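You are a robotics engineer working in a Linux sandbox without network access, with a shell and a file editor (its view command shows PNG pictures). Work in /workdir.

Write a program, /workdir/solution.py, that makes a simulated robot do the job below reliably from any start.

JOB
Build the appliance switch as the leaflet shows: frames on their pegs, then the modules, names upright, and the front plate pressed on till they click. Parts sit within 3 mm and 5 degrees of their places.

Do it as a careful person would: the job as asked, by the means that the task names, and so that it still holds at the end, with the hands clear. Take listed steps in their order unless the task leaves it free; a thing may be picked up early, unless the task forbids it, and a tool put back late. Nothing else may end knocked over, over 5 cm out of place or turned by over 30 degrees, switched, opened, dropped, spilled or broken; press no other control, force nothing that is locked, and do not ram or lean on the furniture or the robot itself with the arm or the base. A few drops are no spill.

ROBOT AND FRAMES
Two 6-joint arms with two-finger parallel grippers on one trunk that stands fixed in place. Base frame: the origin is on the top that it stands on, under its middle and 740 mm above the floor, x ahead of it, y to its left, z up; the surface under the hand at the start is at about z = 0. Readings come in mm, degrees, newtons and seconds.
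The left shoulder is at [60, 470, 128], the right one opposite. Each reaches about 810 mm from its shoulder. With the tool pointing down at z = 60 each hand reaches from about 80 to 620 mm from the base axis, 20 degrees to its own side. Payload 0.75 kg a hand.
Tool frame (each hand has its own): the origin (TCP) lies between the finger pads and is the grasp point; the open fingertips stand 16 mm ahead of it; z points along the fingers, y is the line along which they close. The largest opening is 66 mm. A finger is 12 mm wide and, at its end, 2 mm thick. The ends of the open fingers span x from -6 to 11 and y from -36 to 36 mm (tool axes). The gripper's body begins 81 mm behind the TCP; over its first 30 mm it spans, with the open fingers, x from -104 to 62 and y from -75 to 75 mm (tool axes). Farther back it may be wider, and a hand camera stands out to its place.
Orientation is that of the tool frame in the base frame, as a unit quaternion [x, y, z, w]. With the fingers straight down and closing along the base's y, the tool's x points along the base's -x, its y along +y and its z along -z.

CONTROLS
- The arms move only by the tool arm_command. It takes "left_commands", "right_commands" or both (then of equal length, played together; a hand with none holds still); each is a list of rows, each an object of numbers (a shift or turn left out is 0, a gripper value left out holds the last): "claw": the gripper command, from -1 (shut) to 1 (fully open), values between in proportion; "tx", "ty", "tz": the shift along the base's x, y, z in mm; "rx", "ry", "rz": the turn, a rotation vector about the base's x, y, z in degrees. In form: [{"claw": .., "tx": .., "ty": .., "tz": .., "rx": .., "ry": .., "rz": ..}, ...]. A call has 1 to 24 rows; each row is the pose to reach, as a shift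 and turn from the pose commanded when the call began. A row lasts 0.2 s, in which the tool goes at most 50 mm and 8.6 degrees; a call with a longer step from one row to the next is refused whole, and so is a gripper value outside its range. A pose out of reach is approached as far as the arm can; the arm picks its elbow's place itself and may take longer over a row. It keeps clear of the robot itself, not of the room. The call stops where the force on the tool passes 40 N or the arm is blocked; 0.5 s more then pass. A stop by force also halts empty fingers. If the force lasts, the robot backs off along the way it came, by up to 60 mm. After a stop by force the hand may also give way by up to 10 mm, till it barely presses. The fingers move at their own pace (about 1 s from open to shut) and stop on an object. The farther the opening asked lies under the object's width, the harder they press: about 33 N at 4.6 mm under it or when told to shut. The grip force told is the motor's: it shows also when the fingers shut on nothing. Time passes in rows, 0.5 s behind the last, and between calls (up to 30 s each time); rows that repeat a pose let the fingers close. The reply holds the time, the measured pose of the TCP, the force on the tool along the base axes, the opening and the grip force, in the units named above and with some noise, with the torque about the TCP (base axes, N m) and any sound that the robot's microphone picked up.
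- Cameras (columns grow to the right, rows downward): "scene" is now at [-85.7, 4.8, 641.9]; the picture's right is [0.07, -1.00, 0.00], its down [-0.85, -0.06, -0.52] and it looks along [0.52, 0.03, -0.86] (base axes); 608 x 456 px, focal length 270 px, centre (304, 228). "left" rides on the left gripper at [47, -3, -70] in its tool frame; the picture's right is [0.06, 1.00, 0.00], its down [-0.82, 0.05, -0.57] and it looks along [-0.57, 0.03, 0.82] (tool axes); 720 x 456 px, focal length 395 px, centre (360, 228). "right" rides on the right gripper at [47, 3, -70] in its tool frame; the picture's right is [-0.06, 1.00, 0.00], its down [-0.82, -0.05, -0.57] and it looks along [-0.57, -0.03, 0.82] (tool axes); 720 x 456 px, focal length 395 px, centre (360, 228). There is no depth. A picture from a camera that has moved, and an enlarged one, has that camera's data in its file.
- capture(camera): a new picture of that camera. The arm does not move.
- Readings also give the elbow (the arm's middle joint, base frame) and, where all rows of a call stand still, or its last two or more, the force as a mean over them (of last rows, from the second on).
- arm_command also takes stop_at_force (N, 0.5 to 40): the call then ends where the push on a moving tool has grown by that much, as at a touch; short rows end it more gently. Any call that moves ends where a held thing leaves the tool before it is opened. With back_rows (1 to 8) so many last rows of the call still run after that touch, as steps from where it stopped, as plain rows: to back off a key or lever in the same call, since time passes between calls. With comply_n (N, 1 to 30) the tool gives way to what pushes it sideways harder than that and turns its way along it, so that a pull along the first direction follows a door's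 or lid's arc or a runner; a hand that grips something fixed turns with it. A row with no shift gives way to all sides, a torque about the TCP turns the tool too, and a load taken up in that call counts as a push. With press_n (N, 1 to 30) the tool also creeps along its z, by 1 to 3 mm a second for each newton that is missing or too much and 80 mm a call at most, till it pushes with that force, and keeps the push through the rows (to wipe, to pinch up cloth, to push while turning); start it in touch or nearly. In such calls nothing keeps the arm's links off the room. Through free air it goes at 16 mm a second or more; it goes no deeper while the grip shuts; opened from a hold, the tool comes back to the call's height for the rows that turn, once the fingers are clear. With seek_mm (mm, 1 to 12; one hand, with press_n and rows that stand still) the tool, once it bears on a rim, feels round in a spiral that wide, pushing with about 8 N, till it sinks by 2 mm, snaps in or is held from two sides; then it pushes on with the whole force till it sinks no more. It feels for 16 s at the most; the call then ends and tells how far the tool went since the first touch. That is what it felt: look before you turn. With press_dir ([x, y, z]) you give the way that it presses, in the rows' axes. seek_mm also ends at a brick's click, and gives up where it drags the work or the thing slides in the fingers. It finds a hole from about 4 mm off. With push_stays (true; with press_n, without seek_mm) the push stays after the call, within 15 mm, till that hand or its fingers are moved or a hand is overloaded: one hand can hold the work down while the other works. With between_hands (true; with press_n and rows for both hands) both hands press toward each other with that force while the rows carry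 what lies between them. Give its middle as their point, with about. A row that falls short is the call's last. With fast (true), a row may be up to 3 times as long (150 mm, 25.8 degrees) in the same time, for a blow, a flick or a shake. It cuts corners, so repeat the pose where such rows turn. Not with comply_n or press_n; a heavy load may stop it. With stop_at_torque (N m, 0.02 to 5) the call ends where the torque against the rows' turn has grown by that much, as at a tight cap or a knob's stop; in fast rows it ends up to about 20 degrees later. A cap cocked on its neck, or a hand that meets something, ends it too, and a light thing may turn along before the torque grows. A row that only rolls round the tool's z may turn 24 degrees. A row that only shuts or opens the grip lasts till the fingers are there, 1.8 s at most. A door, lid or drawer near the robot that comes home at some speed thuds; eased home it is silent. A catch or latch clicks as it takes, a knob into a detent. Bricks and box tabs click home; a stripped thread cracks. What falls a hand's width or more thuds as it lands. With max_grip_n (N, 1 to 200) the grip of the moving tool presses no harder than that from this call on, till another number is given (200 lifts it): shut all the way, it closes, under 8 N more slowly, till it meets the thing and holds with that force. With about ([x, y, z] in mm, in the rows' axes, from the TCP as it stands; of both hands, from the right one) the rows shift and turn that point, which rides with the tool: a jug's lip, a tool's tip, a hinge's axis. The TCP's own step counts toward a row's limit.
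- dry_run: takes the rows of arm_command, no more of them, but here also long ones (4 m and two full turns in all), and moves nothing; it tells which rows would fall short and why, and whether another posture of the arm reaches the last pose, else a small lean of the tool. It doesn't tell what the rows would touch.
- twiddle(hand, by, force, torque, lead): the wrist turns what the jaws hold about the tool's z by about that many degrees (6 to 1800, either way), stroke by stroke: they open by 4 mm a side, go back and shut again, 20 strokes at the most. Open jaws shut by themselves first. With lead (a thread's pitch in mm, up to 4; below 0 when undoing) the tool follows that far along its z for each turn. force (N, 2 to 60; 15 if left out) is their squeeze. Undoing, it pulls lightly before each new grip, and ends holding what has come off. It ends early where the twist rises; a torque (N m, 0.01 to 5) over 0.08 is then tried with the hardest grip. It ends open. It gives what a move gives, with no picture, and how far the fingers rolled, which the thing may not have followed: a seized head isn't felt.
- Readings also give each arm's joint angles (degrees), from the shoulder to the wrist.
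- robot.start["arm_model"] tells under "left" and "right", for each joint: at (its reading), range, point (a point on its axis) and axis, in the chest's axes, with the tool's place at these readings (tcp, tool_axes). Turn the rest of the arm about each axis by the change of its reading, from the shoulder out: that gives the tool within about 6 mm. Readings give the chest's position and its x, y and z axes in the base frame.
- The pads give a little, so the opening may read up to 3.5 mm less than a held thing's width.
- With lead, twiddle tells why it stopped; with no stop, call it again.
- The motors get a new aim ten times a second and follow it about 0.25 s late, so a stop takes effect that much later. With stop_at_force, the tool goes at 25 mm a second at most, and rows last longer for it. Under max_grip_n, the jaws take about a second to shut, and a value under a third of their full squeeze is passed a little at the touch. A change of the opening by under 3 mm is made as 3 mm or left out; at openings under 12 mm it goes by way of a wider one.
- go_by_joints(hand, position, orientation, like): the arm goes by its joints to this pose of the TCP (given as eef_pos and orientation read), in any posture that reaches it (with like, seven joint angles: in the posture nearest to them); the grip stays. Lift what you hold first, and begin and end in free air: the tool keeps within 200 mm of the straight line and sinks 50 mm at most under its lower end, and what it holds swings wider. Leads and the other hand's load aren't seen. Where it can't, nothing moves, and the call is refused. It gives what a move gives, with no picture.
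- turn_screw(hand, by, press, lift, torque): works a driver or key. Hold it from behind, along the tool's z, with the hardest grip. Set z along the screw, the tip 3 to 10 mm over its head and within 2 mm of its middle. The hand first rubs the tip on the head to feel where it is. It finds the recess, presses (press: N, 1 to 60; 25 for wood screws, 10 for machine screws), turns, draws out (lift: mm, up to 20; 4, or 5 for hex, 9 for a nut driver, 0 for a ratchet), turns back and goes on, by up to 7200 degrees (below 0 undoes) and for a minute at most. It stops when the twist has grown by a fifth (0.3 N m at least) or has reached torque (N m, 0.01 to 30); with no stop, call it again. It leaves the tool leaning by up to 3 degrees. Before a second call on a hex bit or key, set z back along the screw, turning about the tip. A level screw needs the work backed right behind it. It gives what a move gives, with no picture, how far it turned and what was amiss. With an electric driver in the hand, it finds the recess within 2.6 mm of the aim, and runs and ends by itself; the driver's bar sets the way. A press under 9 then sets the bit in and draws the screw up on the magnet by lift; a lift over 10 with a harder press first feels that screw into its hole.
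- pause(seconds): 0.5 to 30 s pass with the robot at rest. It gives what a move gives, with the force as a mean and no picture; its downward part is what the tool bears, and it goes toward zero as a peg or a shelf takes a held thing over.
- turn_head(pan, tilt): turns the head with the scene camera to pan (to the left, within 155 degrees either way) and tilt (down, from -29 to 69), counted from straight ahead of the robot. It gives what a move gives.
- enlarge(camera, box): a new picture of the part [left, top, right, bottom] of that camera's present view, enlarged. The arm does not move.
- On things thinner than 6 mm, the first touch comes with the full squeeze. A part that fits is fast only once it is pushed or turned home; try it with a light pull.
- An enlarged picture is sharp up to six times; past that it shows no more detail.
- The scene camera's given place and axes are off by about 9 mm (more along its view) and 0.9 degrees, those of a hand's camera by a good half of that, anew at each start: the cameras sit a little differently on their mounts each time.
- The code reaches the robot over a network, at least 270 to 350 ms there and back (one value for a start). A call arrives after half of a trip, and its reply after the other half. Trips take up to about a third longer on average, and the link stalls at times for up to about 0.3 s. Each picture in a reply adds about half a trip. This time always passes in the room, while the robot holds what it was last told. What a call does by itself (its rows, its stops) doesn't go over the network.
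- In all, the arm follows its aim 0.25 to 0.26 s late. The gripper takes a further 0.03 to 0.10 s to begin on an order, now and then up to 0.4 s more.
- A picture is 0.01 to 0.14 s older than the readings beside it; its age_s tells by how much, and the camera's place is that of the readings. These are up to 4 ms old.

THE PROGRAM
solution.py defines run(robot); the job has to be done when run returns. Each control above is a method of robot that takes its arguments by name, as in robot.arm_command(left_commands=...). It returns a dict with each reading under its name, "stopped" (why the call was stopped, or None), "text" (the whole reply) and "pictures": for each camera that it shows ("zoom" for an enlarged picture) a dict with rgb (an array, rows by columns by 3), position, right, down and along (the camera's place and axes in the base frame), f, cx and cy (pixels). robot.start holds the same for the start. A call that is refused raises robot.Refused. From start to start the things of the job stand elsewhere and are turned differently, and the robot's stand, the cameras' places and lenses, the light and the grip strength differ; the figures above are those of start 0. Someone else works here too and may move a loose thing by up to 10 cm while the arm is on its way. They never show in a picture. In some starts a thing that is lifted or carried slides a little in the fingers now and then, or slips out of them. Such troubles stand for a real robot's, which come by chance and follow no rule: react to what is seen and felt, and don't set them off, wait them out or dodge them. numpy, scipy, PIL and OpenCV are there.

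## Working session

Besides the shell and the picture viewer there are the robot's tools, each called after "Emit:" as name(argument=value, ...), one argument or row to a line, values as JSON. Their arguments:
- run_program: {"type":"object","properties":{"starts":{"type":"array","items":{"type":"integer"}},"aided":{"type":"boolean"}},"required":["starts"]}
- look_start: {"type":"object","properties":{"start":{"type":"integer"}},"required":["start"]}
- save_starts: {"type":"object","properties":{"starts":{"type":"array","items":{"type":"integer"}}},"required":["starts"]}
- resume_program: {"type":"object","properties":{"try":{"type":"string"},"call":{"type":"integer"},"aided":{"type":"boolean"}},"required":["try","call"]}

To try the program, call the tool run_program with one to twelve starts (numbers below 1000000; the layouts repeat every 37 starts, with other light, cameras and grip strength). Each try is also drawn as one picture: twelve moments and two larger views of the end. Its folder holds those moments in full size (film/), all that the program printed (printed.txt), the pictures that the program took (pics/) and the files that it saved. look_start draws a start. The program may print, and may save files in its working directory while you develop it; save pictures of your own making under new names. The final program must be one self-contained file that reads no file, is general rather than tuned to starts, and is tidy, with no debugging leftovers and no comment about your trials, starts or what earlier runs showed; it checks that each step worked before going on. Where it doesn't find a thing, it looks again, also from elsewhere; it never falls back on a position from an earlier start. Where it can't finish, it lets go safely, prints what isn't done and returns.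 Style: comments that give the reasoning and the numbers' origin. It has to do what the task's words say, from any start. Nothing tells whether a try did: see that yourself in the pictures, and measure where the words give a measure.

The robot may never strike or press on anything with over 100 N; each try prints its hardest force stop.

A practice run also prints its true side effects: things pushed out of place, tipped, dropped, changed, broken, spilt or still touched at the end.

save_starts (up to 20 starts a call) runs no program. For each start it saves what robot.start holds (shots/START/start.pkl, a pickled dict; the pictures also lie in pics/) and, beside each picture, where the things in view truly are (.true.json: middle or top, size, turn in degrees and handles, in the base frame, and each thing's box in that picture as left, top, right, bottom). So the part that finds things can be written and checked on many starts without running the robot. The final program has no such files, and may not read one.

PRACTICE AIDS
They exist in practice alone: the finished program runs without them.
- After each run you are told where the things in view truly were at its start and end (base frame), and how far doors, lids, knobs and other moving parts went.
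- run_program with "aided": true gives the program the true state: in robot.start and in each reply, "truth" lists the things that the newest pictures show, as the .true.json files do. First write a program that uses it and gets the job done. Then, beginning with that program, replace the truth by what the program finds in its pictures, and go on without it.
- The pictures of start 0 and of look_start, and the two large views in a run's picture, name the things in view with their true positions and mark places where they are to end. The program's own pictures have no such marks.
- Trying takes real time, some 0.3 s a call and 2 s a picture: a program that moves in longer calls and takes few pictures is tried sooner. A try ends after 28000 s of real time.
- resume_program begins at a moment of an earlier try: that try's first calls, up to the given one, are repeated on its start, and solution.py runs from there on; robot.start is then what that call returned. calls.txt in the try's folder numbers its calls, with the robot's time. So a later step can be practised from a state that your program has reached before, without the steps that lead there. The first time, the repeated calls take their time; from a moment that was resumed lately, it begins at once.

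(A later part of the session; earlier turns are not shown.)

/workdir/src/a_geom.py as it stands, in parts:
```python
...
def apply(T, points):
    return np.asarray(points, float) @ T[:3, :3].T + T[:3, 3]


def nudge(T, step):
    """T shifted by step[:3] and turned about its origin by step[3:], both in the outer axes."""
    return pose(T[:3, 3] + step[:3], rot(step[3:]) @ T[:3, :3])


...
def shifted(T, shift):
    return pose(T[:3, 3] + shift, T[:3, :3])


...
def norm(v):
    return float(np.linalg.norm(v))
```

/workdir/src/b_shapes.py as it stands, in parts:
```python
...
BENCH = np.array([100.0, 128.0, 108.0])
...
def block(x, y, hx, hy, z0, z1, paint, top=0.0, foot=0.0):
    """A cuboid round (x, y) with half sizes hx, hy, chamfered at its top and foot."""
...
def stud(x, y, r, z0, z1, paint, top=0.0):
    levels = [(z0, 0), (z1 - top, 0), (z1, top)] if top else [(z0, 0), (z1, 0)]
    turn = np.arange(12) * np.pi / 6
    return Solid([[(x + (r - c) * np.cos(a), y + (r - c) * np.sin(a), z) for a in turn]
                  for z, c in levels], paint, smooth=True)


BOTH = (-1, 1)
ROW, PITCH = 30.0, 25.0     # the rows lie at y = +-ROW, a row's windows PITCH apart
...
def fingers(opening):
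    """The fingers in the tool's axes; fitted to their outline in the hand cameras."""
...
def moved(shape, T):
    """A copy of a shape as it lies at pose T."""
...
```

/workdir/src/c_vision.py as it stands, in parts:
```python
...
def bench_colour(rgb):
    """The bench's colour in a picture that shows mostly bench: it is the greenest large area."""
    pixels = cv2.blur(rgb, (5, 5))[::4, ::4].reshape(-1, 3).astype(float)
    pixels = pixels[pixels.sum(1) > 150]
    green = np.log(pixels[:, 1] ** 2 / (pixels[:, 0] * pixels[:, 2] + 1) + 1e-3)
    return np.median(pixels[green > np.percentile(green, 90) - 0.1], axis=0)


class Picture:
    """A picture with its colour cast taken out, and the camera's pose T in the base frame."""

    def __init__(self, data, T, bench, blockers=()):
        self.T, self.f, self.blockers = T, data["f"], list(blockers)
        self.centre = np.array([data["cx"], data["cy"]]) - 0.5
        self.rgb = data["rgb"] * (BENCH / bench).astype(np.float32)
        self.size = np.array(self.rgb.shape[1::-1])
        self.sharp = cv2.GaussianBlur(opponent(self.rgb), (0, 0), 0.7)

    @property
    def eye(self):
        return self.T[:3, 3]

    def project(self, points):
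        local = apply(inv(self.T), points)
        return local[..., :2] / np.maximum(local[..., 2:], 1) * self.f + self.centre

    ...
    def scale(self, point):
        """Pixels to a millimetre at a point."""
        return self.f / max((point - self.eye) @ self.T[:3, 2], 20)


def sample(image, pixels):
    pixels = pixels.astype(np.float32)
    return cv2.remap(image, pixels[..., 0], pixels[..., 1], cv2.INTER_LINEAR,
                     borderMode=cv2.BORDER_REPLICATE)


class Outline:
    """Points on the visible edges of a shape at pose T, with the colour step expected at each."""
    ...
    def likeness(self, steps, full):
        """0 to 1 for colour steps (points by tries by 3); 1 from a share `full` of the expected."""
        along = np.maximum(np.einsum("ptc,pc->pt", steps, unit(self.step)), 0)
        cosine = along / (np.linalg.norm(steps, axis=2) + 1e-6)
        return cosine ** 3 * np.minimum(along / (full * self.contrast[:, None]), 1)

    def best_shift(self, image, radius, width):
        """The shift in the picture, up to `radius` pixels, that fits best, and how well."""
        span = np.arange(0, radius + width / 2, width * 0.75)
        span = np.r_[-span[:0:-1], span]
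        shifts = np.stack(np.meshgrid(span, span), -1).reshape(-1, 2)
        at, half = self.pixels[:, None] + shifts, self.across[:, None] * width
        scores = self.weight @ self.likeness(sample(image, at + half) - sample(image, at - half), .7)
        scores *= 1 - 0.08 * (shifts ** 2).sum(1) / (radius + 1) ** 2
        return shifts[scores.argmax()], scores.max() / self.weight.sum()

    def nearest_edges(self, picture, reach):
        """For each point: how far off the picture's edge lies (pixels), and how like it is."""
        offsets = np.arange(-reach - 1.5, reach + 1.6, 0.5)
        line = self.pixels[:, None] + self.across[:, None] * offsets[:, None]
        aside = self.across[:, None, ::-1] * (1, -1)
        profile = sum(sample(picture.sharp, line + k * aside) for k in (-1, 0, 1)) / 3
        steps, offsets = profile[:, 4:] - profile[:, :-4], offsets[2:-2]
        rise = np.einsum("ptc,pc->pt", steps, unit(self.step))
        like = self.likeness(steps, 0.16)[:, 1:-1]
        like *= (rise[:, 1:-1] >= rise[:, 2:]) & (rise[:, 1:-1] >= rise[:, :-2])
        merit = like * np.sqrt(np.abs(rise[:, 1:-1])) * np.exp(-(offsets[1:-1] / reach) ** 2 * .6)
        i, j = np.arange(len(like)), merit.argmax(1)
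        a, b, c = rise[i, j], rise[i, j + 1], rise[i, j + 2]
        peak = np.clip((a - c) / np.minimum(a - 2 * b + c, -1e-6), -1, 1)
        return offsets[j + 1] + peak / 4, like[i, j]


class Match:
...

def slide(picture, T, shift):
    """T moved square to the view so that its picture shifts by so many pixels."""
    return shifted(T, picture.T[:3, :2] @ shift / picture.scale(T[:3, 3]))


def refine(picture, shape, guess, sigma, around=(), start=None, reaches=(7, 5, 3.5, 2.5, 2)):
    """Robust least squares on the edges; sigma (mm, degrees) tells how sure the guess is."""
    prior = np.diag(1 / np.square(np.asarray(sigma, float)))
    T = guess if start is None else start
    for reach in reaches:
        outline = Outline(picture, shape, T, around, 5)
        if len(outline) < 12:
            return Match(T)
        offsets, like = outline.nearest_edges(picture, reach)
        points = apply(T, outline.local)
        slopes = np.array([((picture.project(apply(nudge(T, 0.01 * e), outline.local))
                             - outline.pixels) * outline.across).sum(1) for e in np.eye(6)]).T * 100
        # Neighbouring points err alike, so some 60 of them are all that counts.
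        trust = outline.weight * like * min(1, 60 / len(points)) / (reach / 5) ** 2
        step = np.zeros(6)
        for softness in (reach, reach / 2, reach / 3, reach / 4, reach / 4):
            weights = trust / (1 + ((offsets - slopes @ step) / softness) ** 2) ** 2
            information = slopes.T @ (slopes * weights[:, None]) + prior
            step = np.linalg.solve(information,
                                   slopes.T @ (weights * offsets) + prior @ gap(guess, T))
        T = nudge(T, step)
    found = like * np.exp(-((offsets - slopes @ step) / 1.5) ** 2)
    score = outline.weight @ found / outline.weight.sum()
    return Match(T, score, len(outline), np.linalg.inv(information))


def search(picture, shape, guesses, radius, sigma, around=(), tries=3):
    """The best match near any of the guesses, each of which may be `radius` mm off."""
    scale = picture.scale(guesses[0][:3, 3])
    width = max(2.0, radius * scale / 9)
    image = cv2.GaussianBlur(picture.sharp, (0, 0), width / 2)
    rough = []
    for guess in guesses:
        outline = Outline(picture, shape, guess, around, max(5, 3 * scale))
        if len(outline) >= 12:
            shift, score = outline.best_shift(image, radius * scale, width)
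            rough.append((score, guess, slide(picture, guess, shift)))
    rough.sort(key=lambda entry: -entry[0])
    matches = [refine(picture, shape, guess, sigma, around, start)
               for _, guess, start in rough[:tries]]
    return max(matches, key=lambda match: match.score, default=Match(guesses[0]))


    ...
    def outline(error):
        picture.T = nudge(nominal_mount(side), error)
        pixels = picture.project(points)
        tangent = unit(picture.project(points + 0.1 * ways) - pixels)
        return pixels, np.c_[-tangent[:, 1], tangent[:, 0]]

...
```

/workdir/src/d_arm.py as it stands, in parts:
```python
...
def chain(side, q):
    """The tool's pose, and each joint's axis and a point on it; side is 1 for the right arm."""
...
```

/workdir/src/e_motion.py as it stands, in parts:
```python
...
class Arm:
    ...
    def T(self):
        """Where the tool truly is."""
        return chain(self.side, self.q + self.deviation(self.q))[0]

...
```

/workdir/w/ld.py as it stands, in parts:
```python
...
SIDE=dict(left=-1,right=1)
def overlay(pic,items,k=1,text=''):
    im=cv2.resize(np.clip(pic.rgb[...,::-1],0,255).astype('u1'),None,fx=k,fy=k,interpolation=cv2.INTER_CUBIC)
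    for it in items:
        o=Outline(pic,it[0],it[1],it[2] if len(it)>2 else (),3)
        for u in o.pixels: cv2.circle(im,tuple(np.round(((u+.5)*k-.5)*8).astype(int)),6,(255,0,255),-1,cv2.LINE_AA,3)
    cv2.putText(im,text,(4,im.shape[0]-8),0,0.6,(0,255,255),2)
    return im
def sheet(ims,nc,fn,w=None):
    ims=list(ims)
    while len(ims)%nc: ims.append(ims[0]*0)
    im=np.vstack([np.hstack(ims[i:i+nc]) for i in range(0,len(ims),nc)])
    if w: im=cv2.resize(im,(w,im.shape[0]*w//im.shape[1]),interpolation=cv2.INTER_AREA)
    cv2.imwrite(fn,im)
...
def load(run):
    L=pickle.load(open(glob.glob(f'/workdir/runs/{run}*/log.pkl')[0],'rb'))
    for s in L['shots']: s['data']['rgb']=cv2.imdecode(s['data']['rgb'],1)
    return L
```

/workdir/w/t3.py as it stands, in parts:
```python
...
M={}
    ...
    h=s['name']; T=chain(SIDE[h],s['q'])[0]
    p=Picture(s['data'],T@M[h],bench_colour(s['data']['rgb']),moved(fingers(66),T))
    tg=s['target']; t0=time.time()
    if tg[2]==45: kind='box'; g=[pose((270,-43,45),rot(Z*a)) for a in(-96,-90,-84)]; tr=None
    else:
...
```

View /workdir/w/a.png

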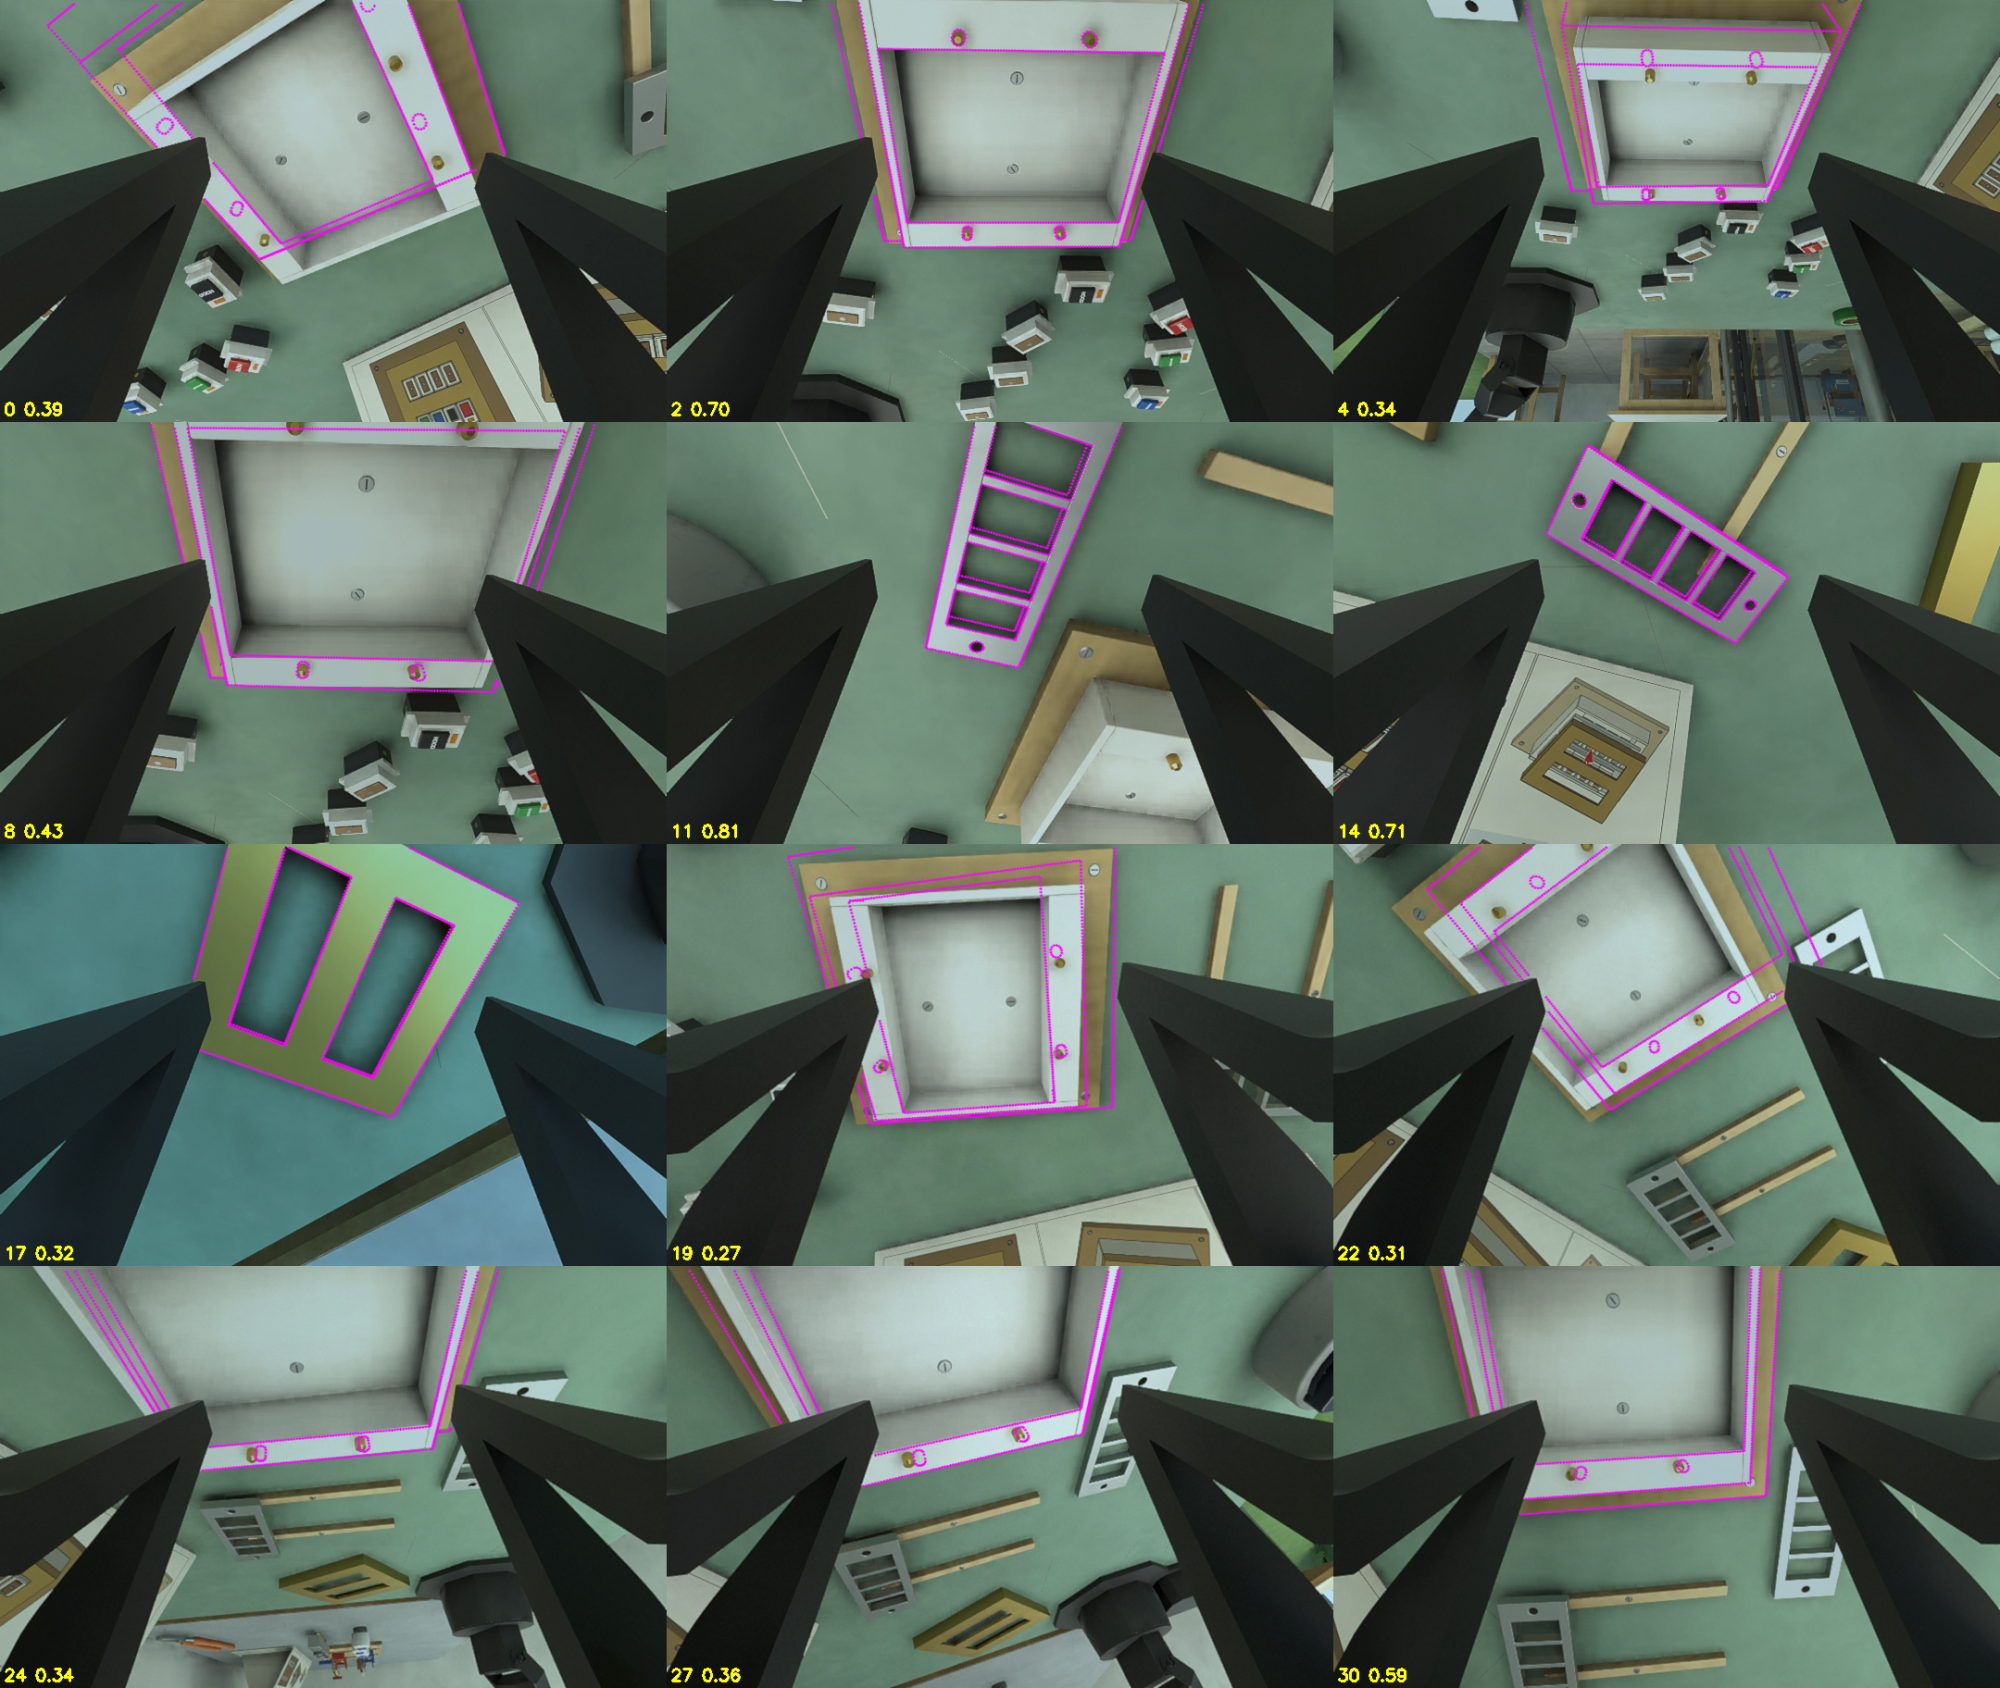

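```bash
cd /workdir; python3 - <<'EOF'
s=open('/workdir/src/c_vision.py').read()
a=s.index('    def best_shift('); b=s.index('    def nearest_edges(')
s=s[:a]+'''    def best_shifts(self, picture, image, T, radius, width):
        """The level shifts of up to `radius` mm that fit best, each with its score."""
        span = np.arange(0, radius + 1e-3, 0.75 * width / picture.scale(T[:3, 3]))
        span = np.r_[-span[:0:-1], span]
        shifts = np.stack(np.meshgrid(span, span, [0]), -1).reshape(-1, 3)
        at = picture.project(apply(T, self.local)[:, None] + shifts)
        half = self.across[:, None] * width
        like = self.likeness(sample(image, at + half) - sample(image, at - half), 0.7)
        scores = self.weight @ like / self.weight.sum()
        scores *= 1 - 0.08 * (shifts ** 2).sum(1) / (radius + 1) ** 2
        peaks = scores == cv2.dilate(scores.reshape(len(span), -1), np.ones((5, 5))).ravel()
        return [(scores[i], shifts[i]) for i in np.argsort(-scores * peaks)[:2] if peaks[i]]

'''+s[b:]
a=s.index('def slide('); b=s.index('def refine(')
s=s[:a]+s[b:]
s=s.replace('reaches=(7, 5, 3.5, 2.5, 2)','reaches=(10, 7, 5, 3.5, 2.5, 2)')
s=s.replace('''            shift, score = outline.best_shift(image, radius * scale, width)
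            rough.append((score, guess, slide(picture, guess, shift)))
''','''            rough += [(score, guess, shifted(guess, shift))
                      for score, shift in outline.best_shifts(picture, image, guess, radius, width)]
''')
s=s.replace("width = max(2.0, radius * scale / 9)","width = np.clip(radius * scale / 9, 2, 6)")
s=s.replace('''class Picture:
    """A picture with its colour cast taken out, and the camera's pose T in the base frame."""

    def __init__(self, data, T, bench, blockers=()):''','''def exposed(rgb, bench):
    """The bench's colour in this picture: the cast stays with the camera, the exposure doesn't."""
    pixels = cv2.blur(rgb, (5, 5))[::4, ::4].reshape(-1, 3) / bench
    gains = pixels.mean(1)
    gains = gains[(np.ptp(pixels, axis=1) < 0.08 * gains) & (gains > 0.6) & (gains < 1.6)]
    return bench * (np.percentile(gains, 60) if len(gains) > 300 else 1)


class Picture:
    """A picture with its colour cast taken out, and the camera's pose T in the base frame."""

    def __init__(self, data, T, bench, blockers=()):''')
s=s.replace('''(BENCH / bench).astype''','''(BENCH / exposed(data["rgb"], bench)).astype''')
open('/workdir/src/c_vision.py','w').write(s)
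s=open('/workdir/w/t3.py').read()
s=s.replace("p=Picture(s['data'],T@M[h],bench_colour(s['data']['rgb'])","p=Picture(s['data'],T@M[h],B[h]").replace("M={}","M={};B={}").replace("M[h]=m;","M[h]=m; B[h]=np.median([bench_colour(s['data']['rgb']) for s in ss],0);").replace("(270,-43,45)","(285,-52,45)")
open('/workdir/w/t3.py','w').write(s)
EOF
python3 w/t3.py | cut -c1-120
```

```text
left 0.9642857142857143 [-0.   -0.04  0.04 -0.01  0.   -0.02] [-1.33 -3.73  7.24 -0.68 -0.41 -0.11]
right 1.0 [-0.   -0.11  0.02 -0.05  0.01 -0.05] [-2.15 -0.07 -5.04 -0.4   0.3   0.01]
0 left box 0.62 538 [291.33 -55.19  44.55] [0.64 0.51 2.33] [0.08 0.06 0.17 0.17 0.13 0.07] [131. 151. 126.] 0.46s
1 left box 0.65 555 [291.84 -56.2   44.36] [0.34 0.72 2.28] [0.07 0.08 0.14 0.09 0.13 0.07] [147. 169. 142.] 0.50s
2 left box 0.69 487 [292.18 -57.11  44.76] [0.49 0.43 2.3 ] [0.08 0.09 0.13 0.11 0.17 0.06] [132. 153. 128.] 0.41s
3 left box 0.75 461 [291.92 -57.6   44.02] [0.46 1.14 2.16] [0.07 0.09 0.08 0.06 0.1  0.06] [122. 141. 118.] 0.46s
4 left box 0.59 499 [292.67 -57.2   43.23] [0.49 1.22 2.13] [0.09 0.19 0.21 0.11 0.18 0.09] [139. 158. 132.] 0.40s
5 left box 0.64 501 [291.34 -57.57  44.65] [0.96 0.7  2.09] [0.07 0.09 0.11 0.08 0.12 0.07] [124. 143. 120.] 0.48s
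6 left box 0.78 460 [292.68 -56.66  44.43] [0.01 0.67 2.41] [0.05 0.09 0.12 0.08 0.1  0.05] [147. 167. 142.] 0.44s
7 left box 0.58 527 [291.58 -58.4   44.61] [0.74 0.68 2.25] [0.1  0.1  0.15 0.13 0.19 0.1 ] [133. 153. 125.] 0.44s
8 left box 0.68 491 [291.45 -56.95  44.88] [0.53 0.37 2.35] [0.08 0.06 0.09 0.09 0.15 0.06] [154. 177. 150.] 0.45s
9 left box 0.59 500 [289.97 -55.52  44.68] [0.63 0.52 2.34] [0.09 0.1  0.11 0.2  0.1  0.08] [146. 167. 139.] 0.44s
10 left box 0.55 623 [292.19 -53.37  43.37] [0.28 0.49 2.28] [0.16 0.15 0.39 0.17 0.17 0.1 ] [141. 161. 135.] 0.44s
11 left frame 0.78 462 [154.5   75.28  -1.02] [0.37 0.54 0.5 ] [0.09 0.13 0.3  0.21 0.48 0.09] [132. 154. 129.] 0.36s
12 left frame 0.85 476 [152.2   77.67  -0.09] [1.06 1.16 0.44] [0.1  0.06 0.25 0.35 0.49 0.1 ] [144. 166. 142.] 0.58s
13 left frame 0.70 558 [375.7  181.69   7.65] [ 0.39  1.1  -0.82] [0.1  0.05 0.19 0.22 0.37 0.09] [129. 148. 124.] 0.45s
14 left frame 0.69 481 [372.78 182.32   7.92] [ 0.9   1.32 -0.89] [0.13 0.07 0.32 0.4  0.71 0.1 ] [134. 154. 129.] 0.50s
15 left frame 0.71 499 [376.   178.77   7.74] [ 0.21  1.06 -1.02] [0.1  0.21 0.27 0.18 0.39 0.09] [147. 167. 140.] 0.90s
16 left plate 0.55 552 [279.68 400.18   0.54] [  0.82   0.29 122.66] [0.06 0.06 0.12 0.12 0.16 0.06] [164. 136.  69.] 1.
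17 left plate 0.40 534 [276.7  399.36   0.96] [  0.95   0.23 122.49] [0.14 0.11 0.26 0.25 0.4  0.12] [179. 160. 115.] 1.
18 left plate 0.38 593 [281.48 397.49   1.27] [  1.05   0.92 122.46] [0.08 0.11 0.15 0.14 0.15 0.1 ] [150. 152. 118.] 0.
19 right box 0.57 611 [301.59 -71.13  45.44] [-2.35 -2.56 -0.5 ] [0.08 0.16 0.26 0.27 0.21 0.09] [127. 145. 117.] 0.82s
20 right box 0.60 502 [301.9  -67.61  45.81] [-0.96 -3.56  0.22] [0.1  0.14 0.23 0.2  0.16 0.09] [120. 136. 110.] 0.95s
21 right box 0.75 424 [298.34 -63.76  44.49] [-2.87 -3.25  0.7 ] [0.07 0.06 0.11 0.1  0.12 0.08] [141. 157. 126.] 1.00s
22 right box 0.62 488 [304.9  -69.91  46.04] [-1.33 -3.33 -0.64] [0.11 0.11 0.3  0.21 0.28 0.11] [125. 140. 113.] 0.84s
23 right box 0.61 363 [302.93 -66.22  43.9 ] [-4.08 -1.97  0.24] [0.11 0.29 0.21 0.27 0.2  0.1 ] [141. 158. 129.] 0.78s
24 right box 0.78 351 [292.94 -64.33  38.74] [-3.11 -2.28  1.35] [0.09 0.26 0.09 0.15 0.13 0.08] [142. 157. 128.] 1.05s
25 right box 0.67 392 [296.94 -70.85  34.99] [-3.52 -2.07  0.67] [0.08 0.15 0.18 0.11 0.16 0.08] [129. 147. 119.] 0.89s
26 right box 0.78 338 [298.94 -60.27  46.96] [-2.07 -3.52  0.7 ] [0.06 0.25 0.16 0.17 0.14 0.08] [138. 154. 125.] 0.92s
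27 right box 0.46 404 [296.99 -69.79  36.47] [-1.48  0.43  1.92] [0.12 0.37 0.22 0.37 0.11 0.15] [123. 139. 111.] 0.99s
28 right box 0.60 418 [298.88 -67.49  39.25] [-3.64 -2.59  0.52] [0.15 0.14 0.15 0.19 0.21 0.12] [128. 146. 116.] 0.97s
29 right box 0.47 434 [302.28 -69.65  43.42] [-1.44 -2.45  0.1 ] [0.27 0.28 0.23 0.21 0.24 0.14] [124. 142. 104.] 0.93s
30 right box 0.57 415 [304.95 -66.86  48.02] [-0.43 -1.57  0.63] [0.15 0.22 0.3  0.17 0.16 0.11] [148. 167. 137.] 0.89s
31 right box 0.68 402 [299.33 -64.18  44.64] [-3.05 -3.64  0.35] [0.11 0.18 0.09 0.18 0.18 0.09] [135. 152. 125.] 0.95s
32 right box 0.62 564 [298.92 -64.97  46.71] [-3.38 -3.4  -0.02] [0.09 0.08 0.15 0.17 0.13 0.07] [138. 158. 128.] 0.92s
33 right box 0.53 562 [310.42 -71.63  45.55] [-1.   -3.74 -0.52] [0.18 0.15 0.54 0.24 0.21 0.12] [131. 148. 119.] 0.91s
```

View /workdir/w/a.png

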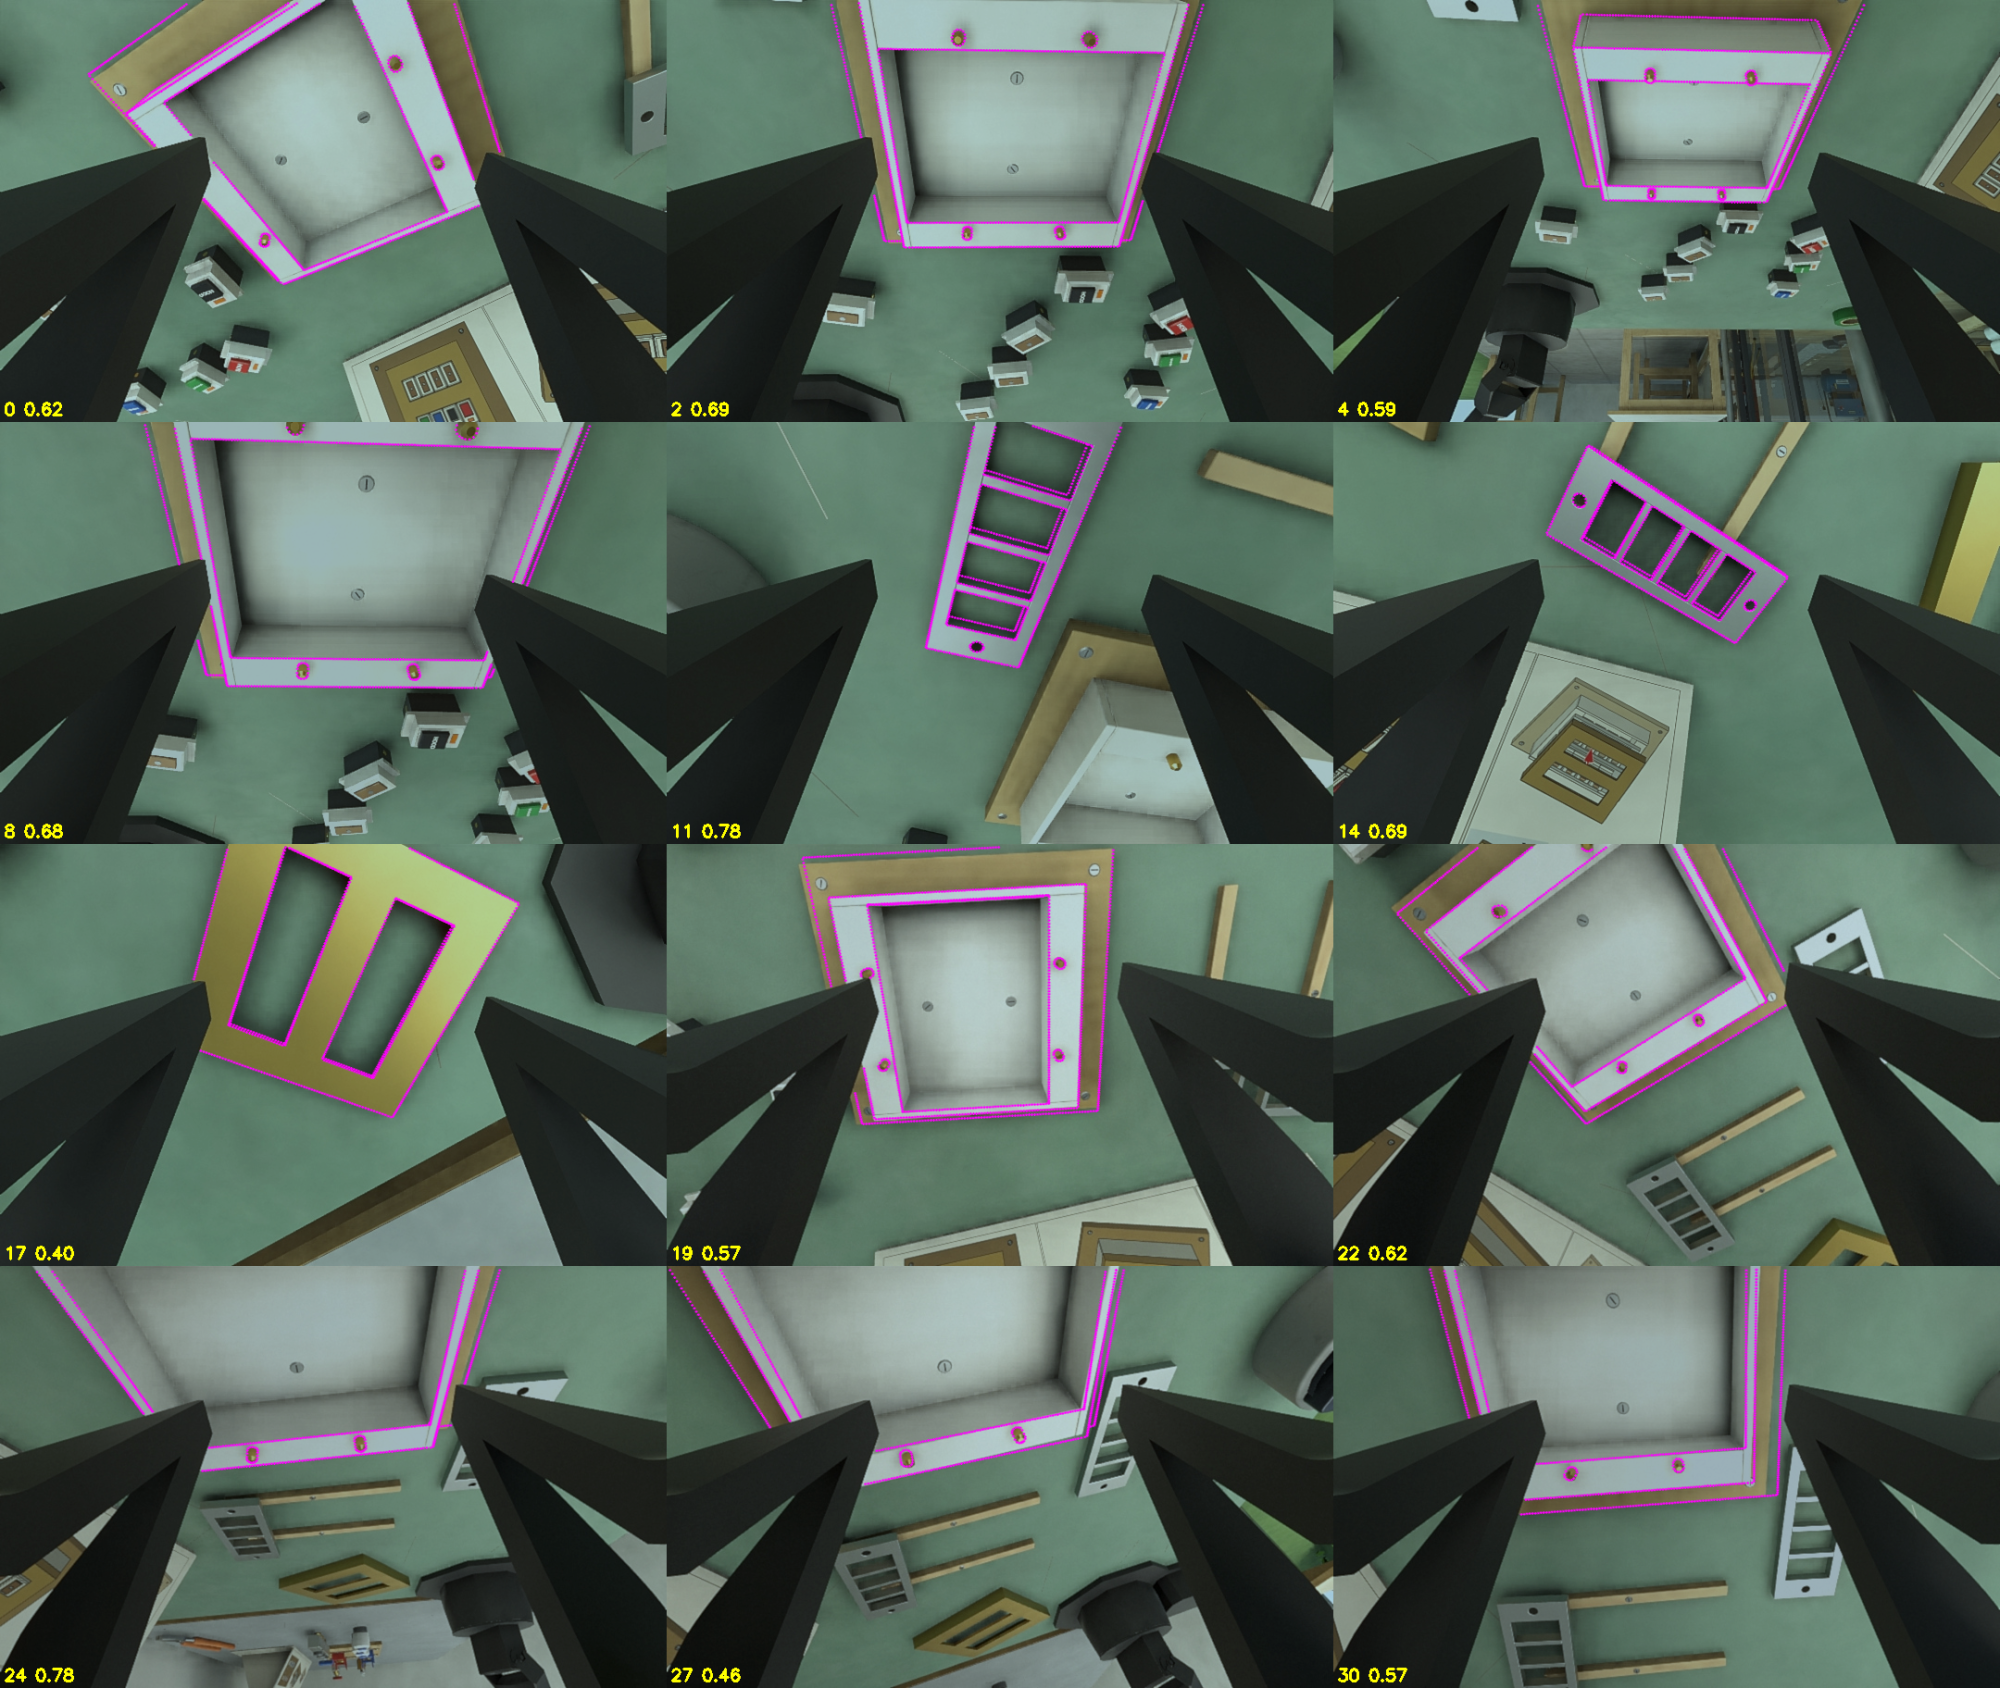

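```bash
cd /workdir; cat > w/t4.py <<'EOF'
exec(open('/workdir/w/ld.py').read())
L=load('007'); S=L['shots']; obs=pickle.load(open('w/obs7.pkl','rb'))
B={h:np.median([bench_colour(s['data']['rgb']) for s in S if s['name']==h],0) for h in SIDE}
def box(x):
    bx,by,bz,ox,oy,ix,iy,px,ph,pr=x
    return ([block(0, 0, bx, by, bz-10, bz, "wood"), block(0, 0, ix, iy, bz, -31, "hollow")]
       + [block(a * (ox+ix)/2, 0, (ox-ix)/2, iy, bz, 0, "white") for a in BOTH]
       + [block(0, a * (oy+iy)/2, ox, (oy-iy)/2, bz, 0, "white") for a in BOTH]
       + [stud(a * px, b * ROW, pr, 0, ph, "peg", 1.4) for a in BOTH for b in BOTH])
P=[]
for o in obs:
    if o['kind']=='box':
        T=chain(SIDE[o['h']],o['q'])[0]; P.append([Picture(S[o['i']]['data'],o['C'],B[o['h']],moved(fingers(66),T)),o['m']])
x=np.array([95,95,-35,73,73,52,68.2,58,7.8,2.9])
def pts(x):  # corner array
    return np.vstack([s.corners for s in box(x)])
for it,reach in enumerate((8,6,4,3,2.5,2.5)):
    sh=box(x); n=len(x); H=np.eye(n+6*len(P))*1e-3; b=np.zeros(len(H)); H[7,7]+=0.01
    C0=pts(x); dC=np.array([(pts(x+1e-3*e)-C0)*1e3 for e in np.eye(n)])
    offs=np.cumsum([0]+[len(s.corners) for s in sh]); E=np.vstack([s.edges+o for s,o in zip(sh,offs)]); A,Bq=C0[E[:,0]],C0[E[:,1]]; D=Bq-A
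    sc=[]
    for k,(p,T) in enumerate(P):
        o=Outline(p,sh,T,(),4); off,like=o.nearest_edges(p,reach)
        t=np.clip(np.einsum('pec,ec->pe',o.local[:,None]-A,D)/(D*D).sum(1),0,1); e=np.linalg.norm(o.local[:,None]-A-t[...,None]*D,axis=2).argmin(1); t=t[np.arange(len(e)),e][:,None]
        f=lambda loc,T:((p.project(apply(T,loc))-o.pixels)*o.across).sum(1)
        J=np.array([f(o.local+.01*(d[E[e,0]]*(1-t)+d[E[e,1]]*t),T) for d in dC]+[f(o.local,nudge(T,.01*u)) for u in np.eye(6)]).T*100
        w=o.weight*like/(1+(off/(reach/2.5))**2)**2; ix=np.r_[0:n,n+6*k:n+6*k+6]
        H[np.ix_(ix,ix)]+=J.T@(J*w[:,None]); b[ix]+=J.T@(w*off); sc.append(o.weight@(like*np.exp(-(off/1.5)**2))/o.weight.sum())
    H[7,7]+=1e6
    d=np.linalg.solve(H,b); x=x+d[:n]
    for k in range(len(P)): P[k][1]=nudge(P[k][1],d[n+6*k:n+6*k+6])
    print(x,np.mean(sc))
print(np.round(sc,2))
sheet([overlay(P[i][0],[(box(x),P[i][1])]) for i in(0,3,4,11,14,19)],3,'w/a.png',2000)
EOF
python3 w/t4.py
```

```text
[ 97.69  94.96 -34.57  72.9   72.93  52.1   68.05  58.     7.8    2.84] 0.6560840728978139
[ 99.15  94.91 -34.42  72.88  72.9   52.11  68.04  58.     7.77   2.84] 0.7277150683948057
[ 99.8   94.91 -34.39  72.89  72.89  52.11  68.06  58.     7.79   2.84] 0.7725946205082332
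[100.    94.92 -34.39  72.9   72.89  52.11  68.07  58.     7.8    2.84] 0.7983798525913617
[100.02  94.92 -34.39  72.89  72.88  52.11  68.08  58.     7.8    2.84] 0.8069001719836859
[100.02  94.92 -34.38  72.89  72.88  52.11  68.08  58.     7.79   2.84] 0.8069941940027364
[0.76 0.75 0.86 0.85 0.78 0.86 0.85 0.74 0.84 0.78 0.65 0.76 0.77 0.82 0.82 0.82 0.88 0.85 0.86 0.87 0.85 0.84 0.84 0.83 0.75 0.7 ]
```

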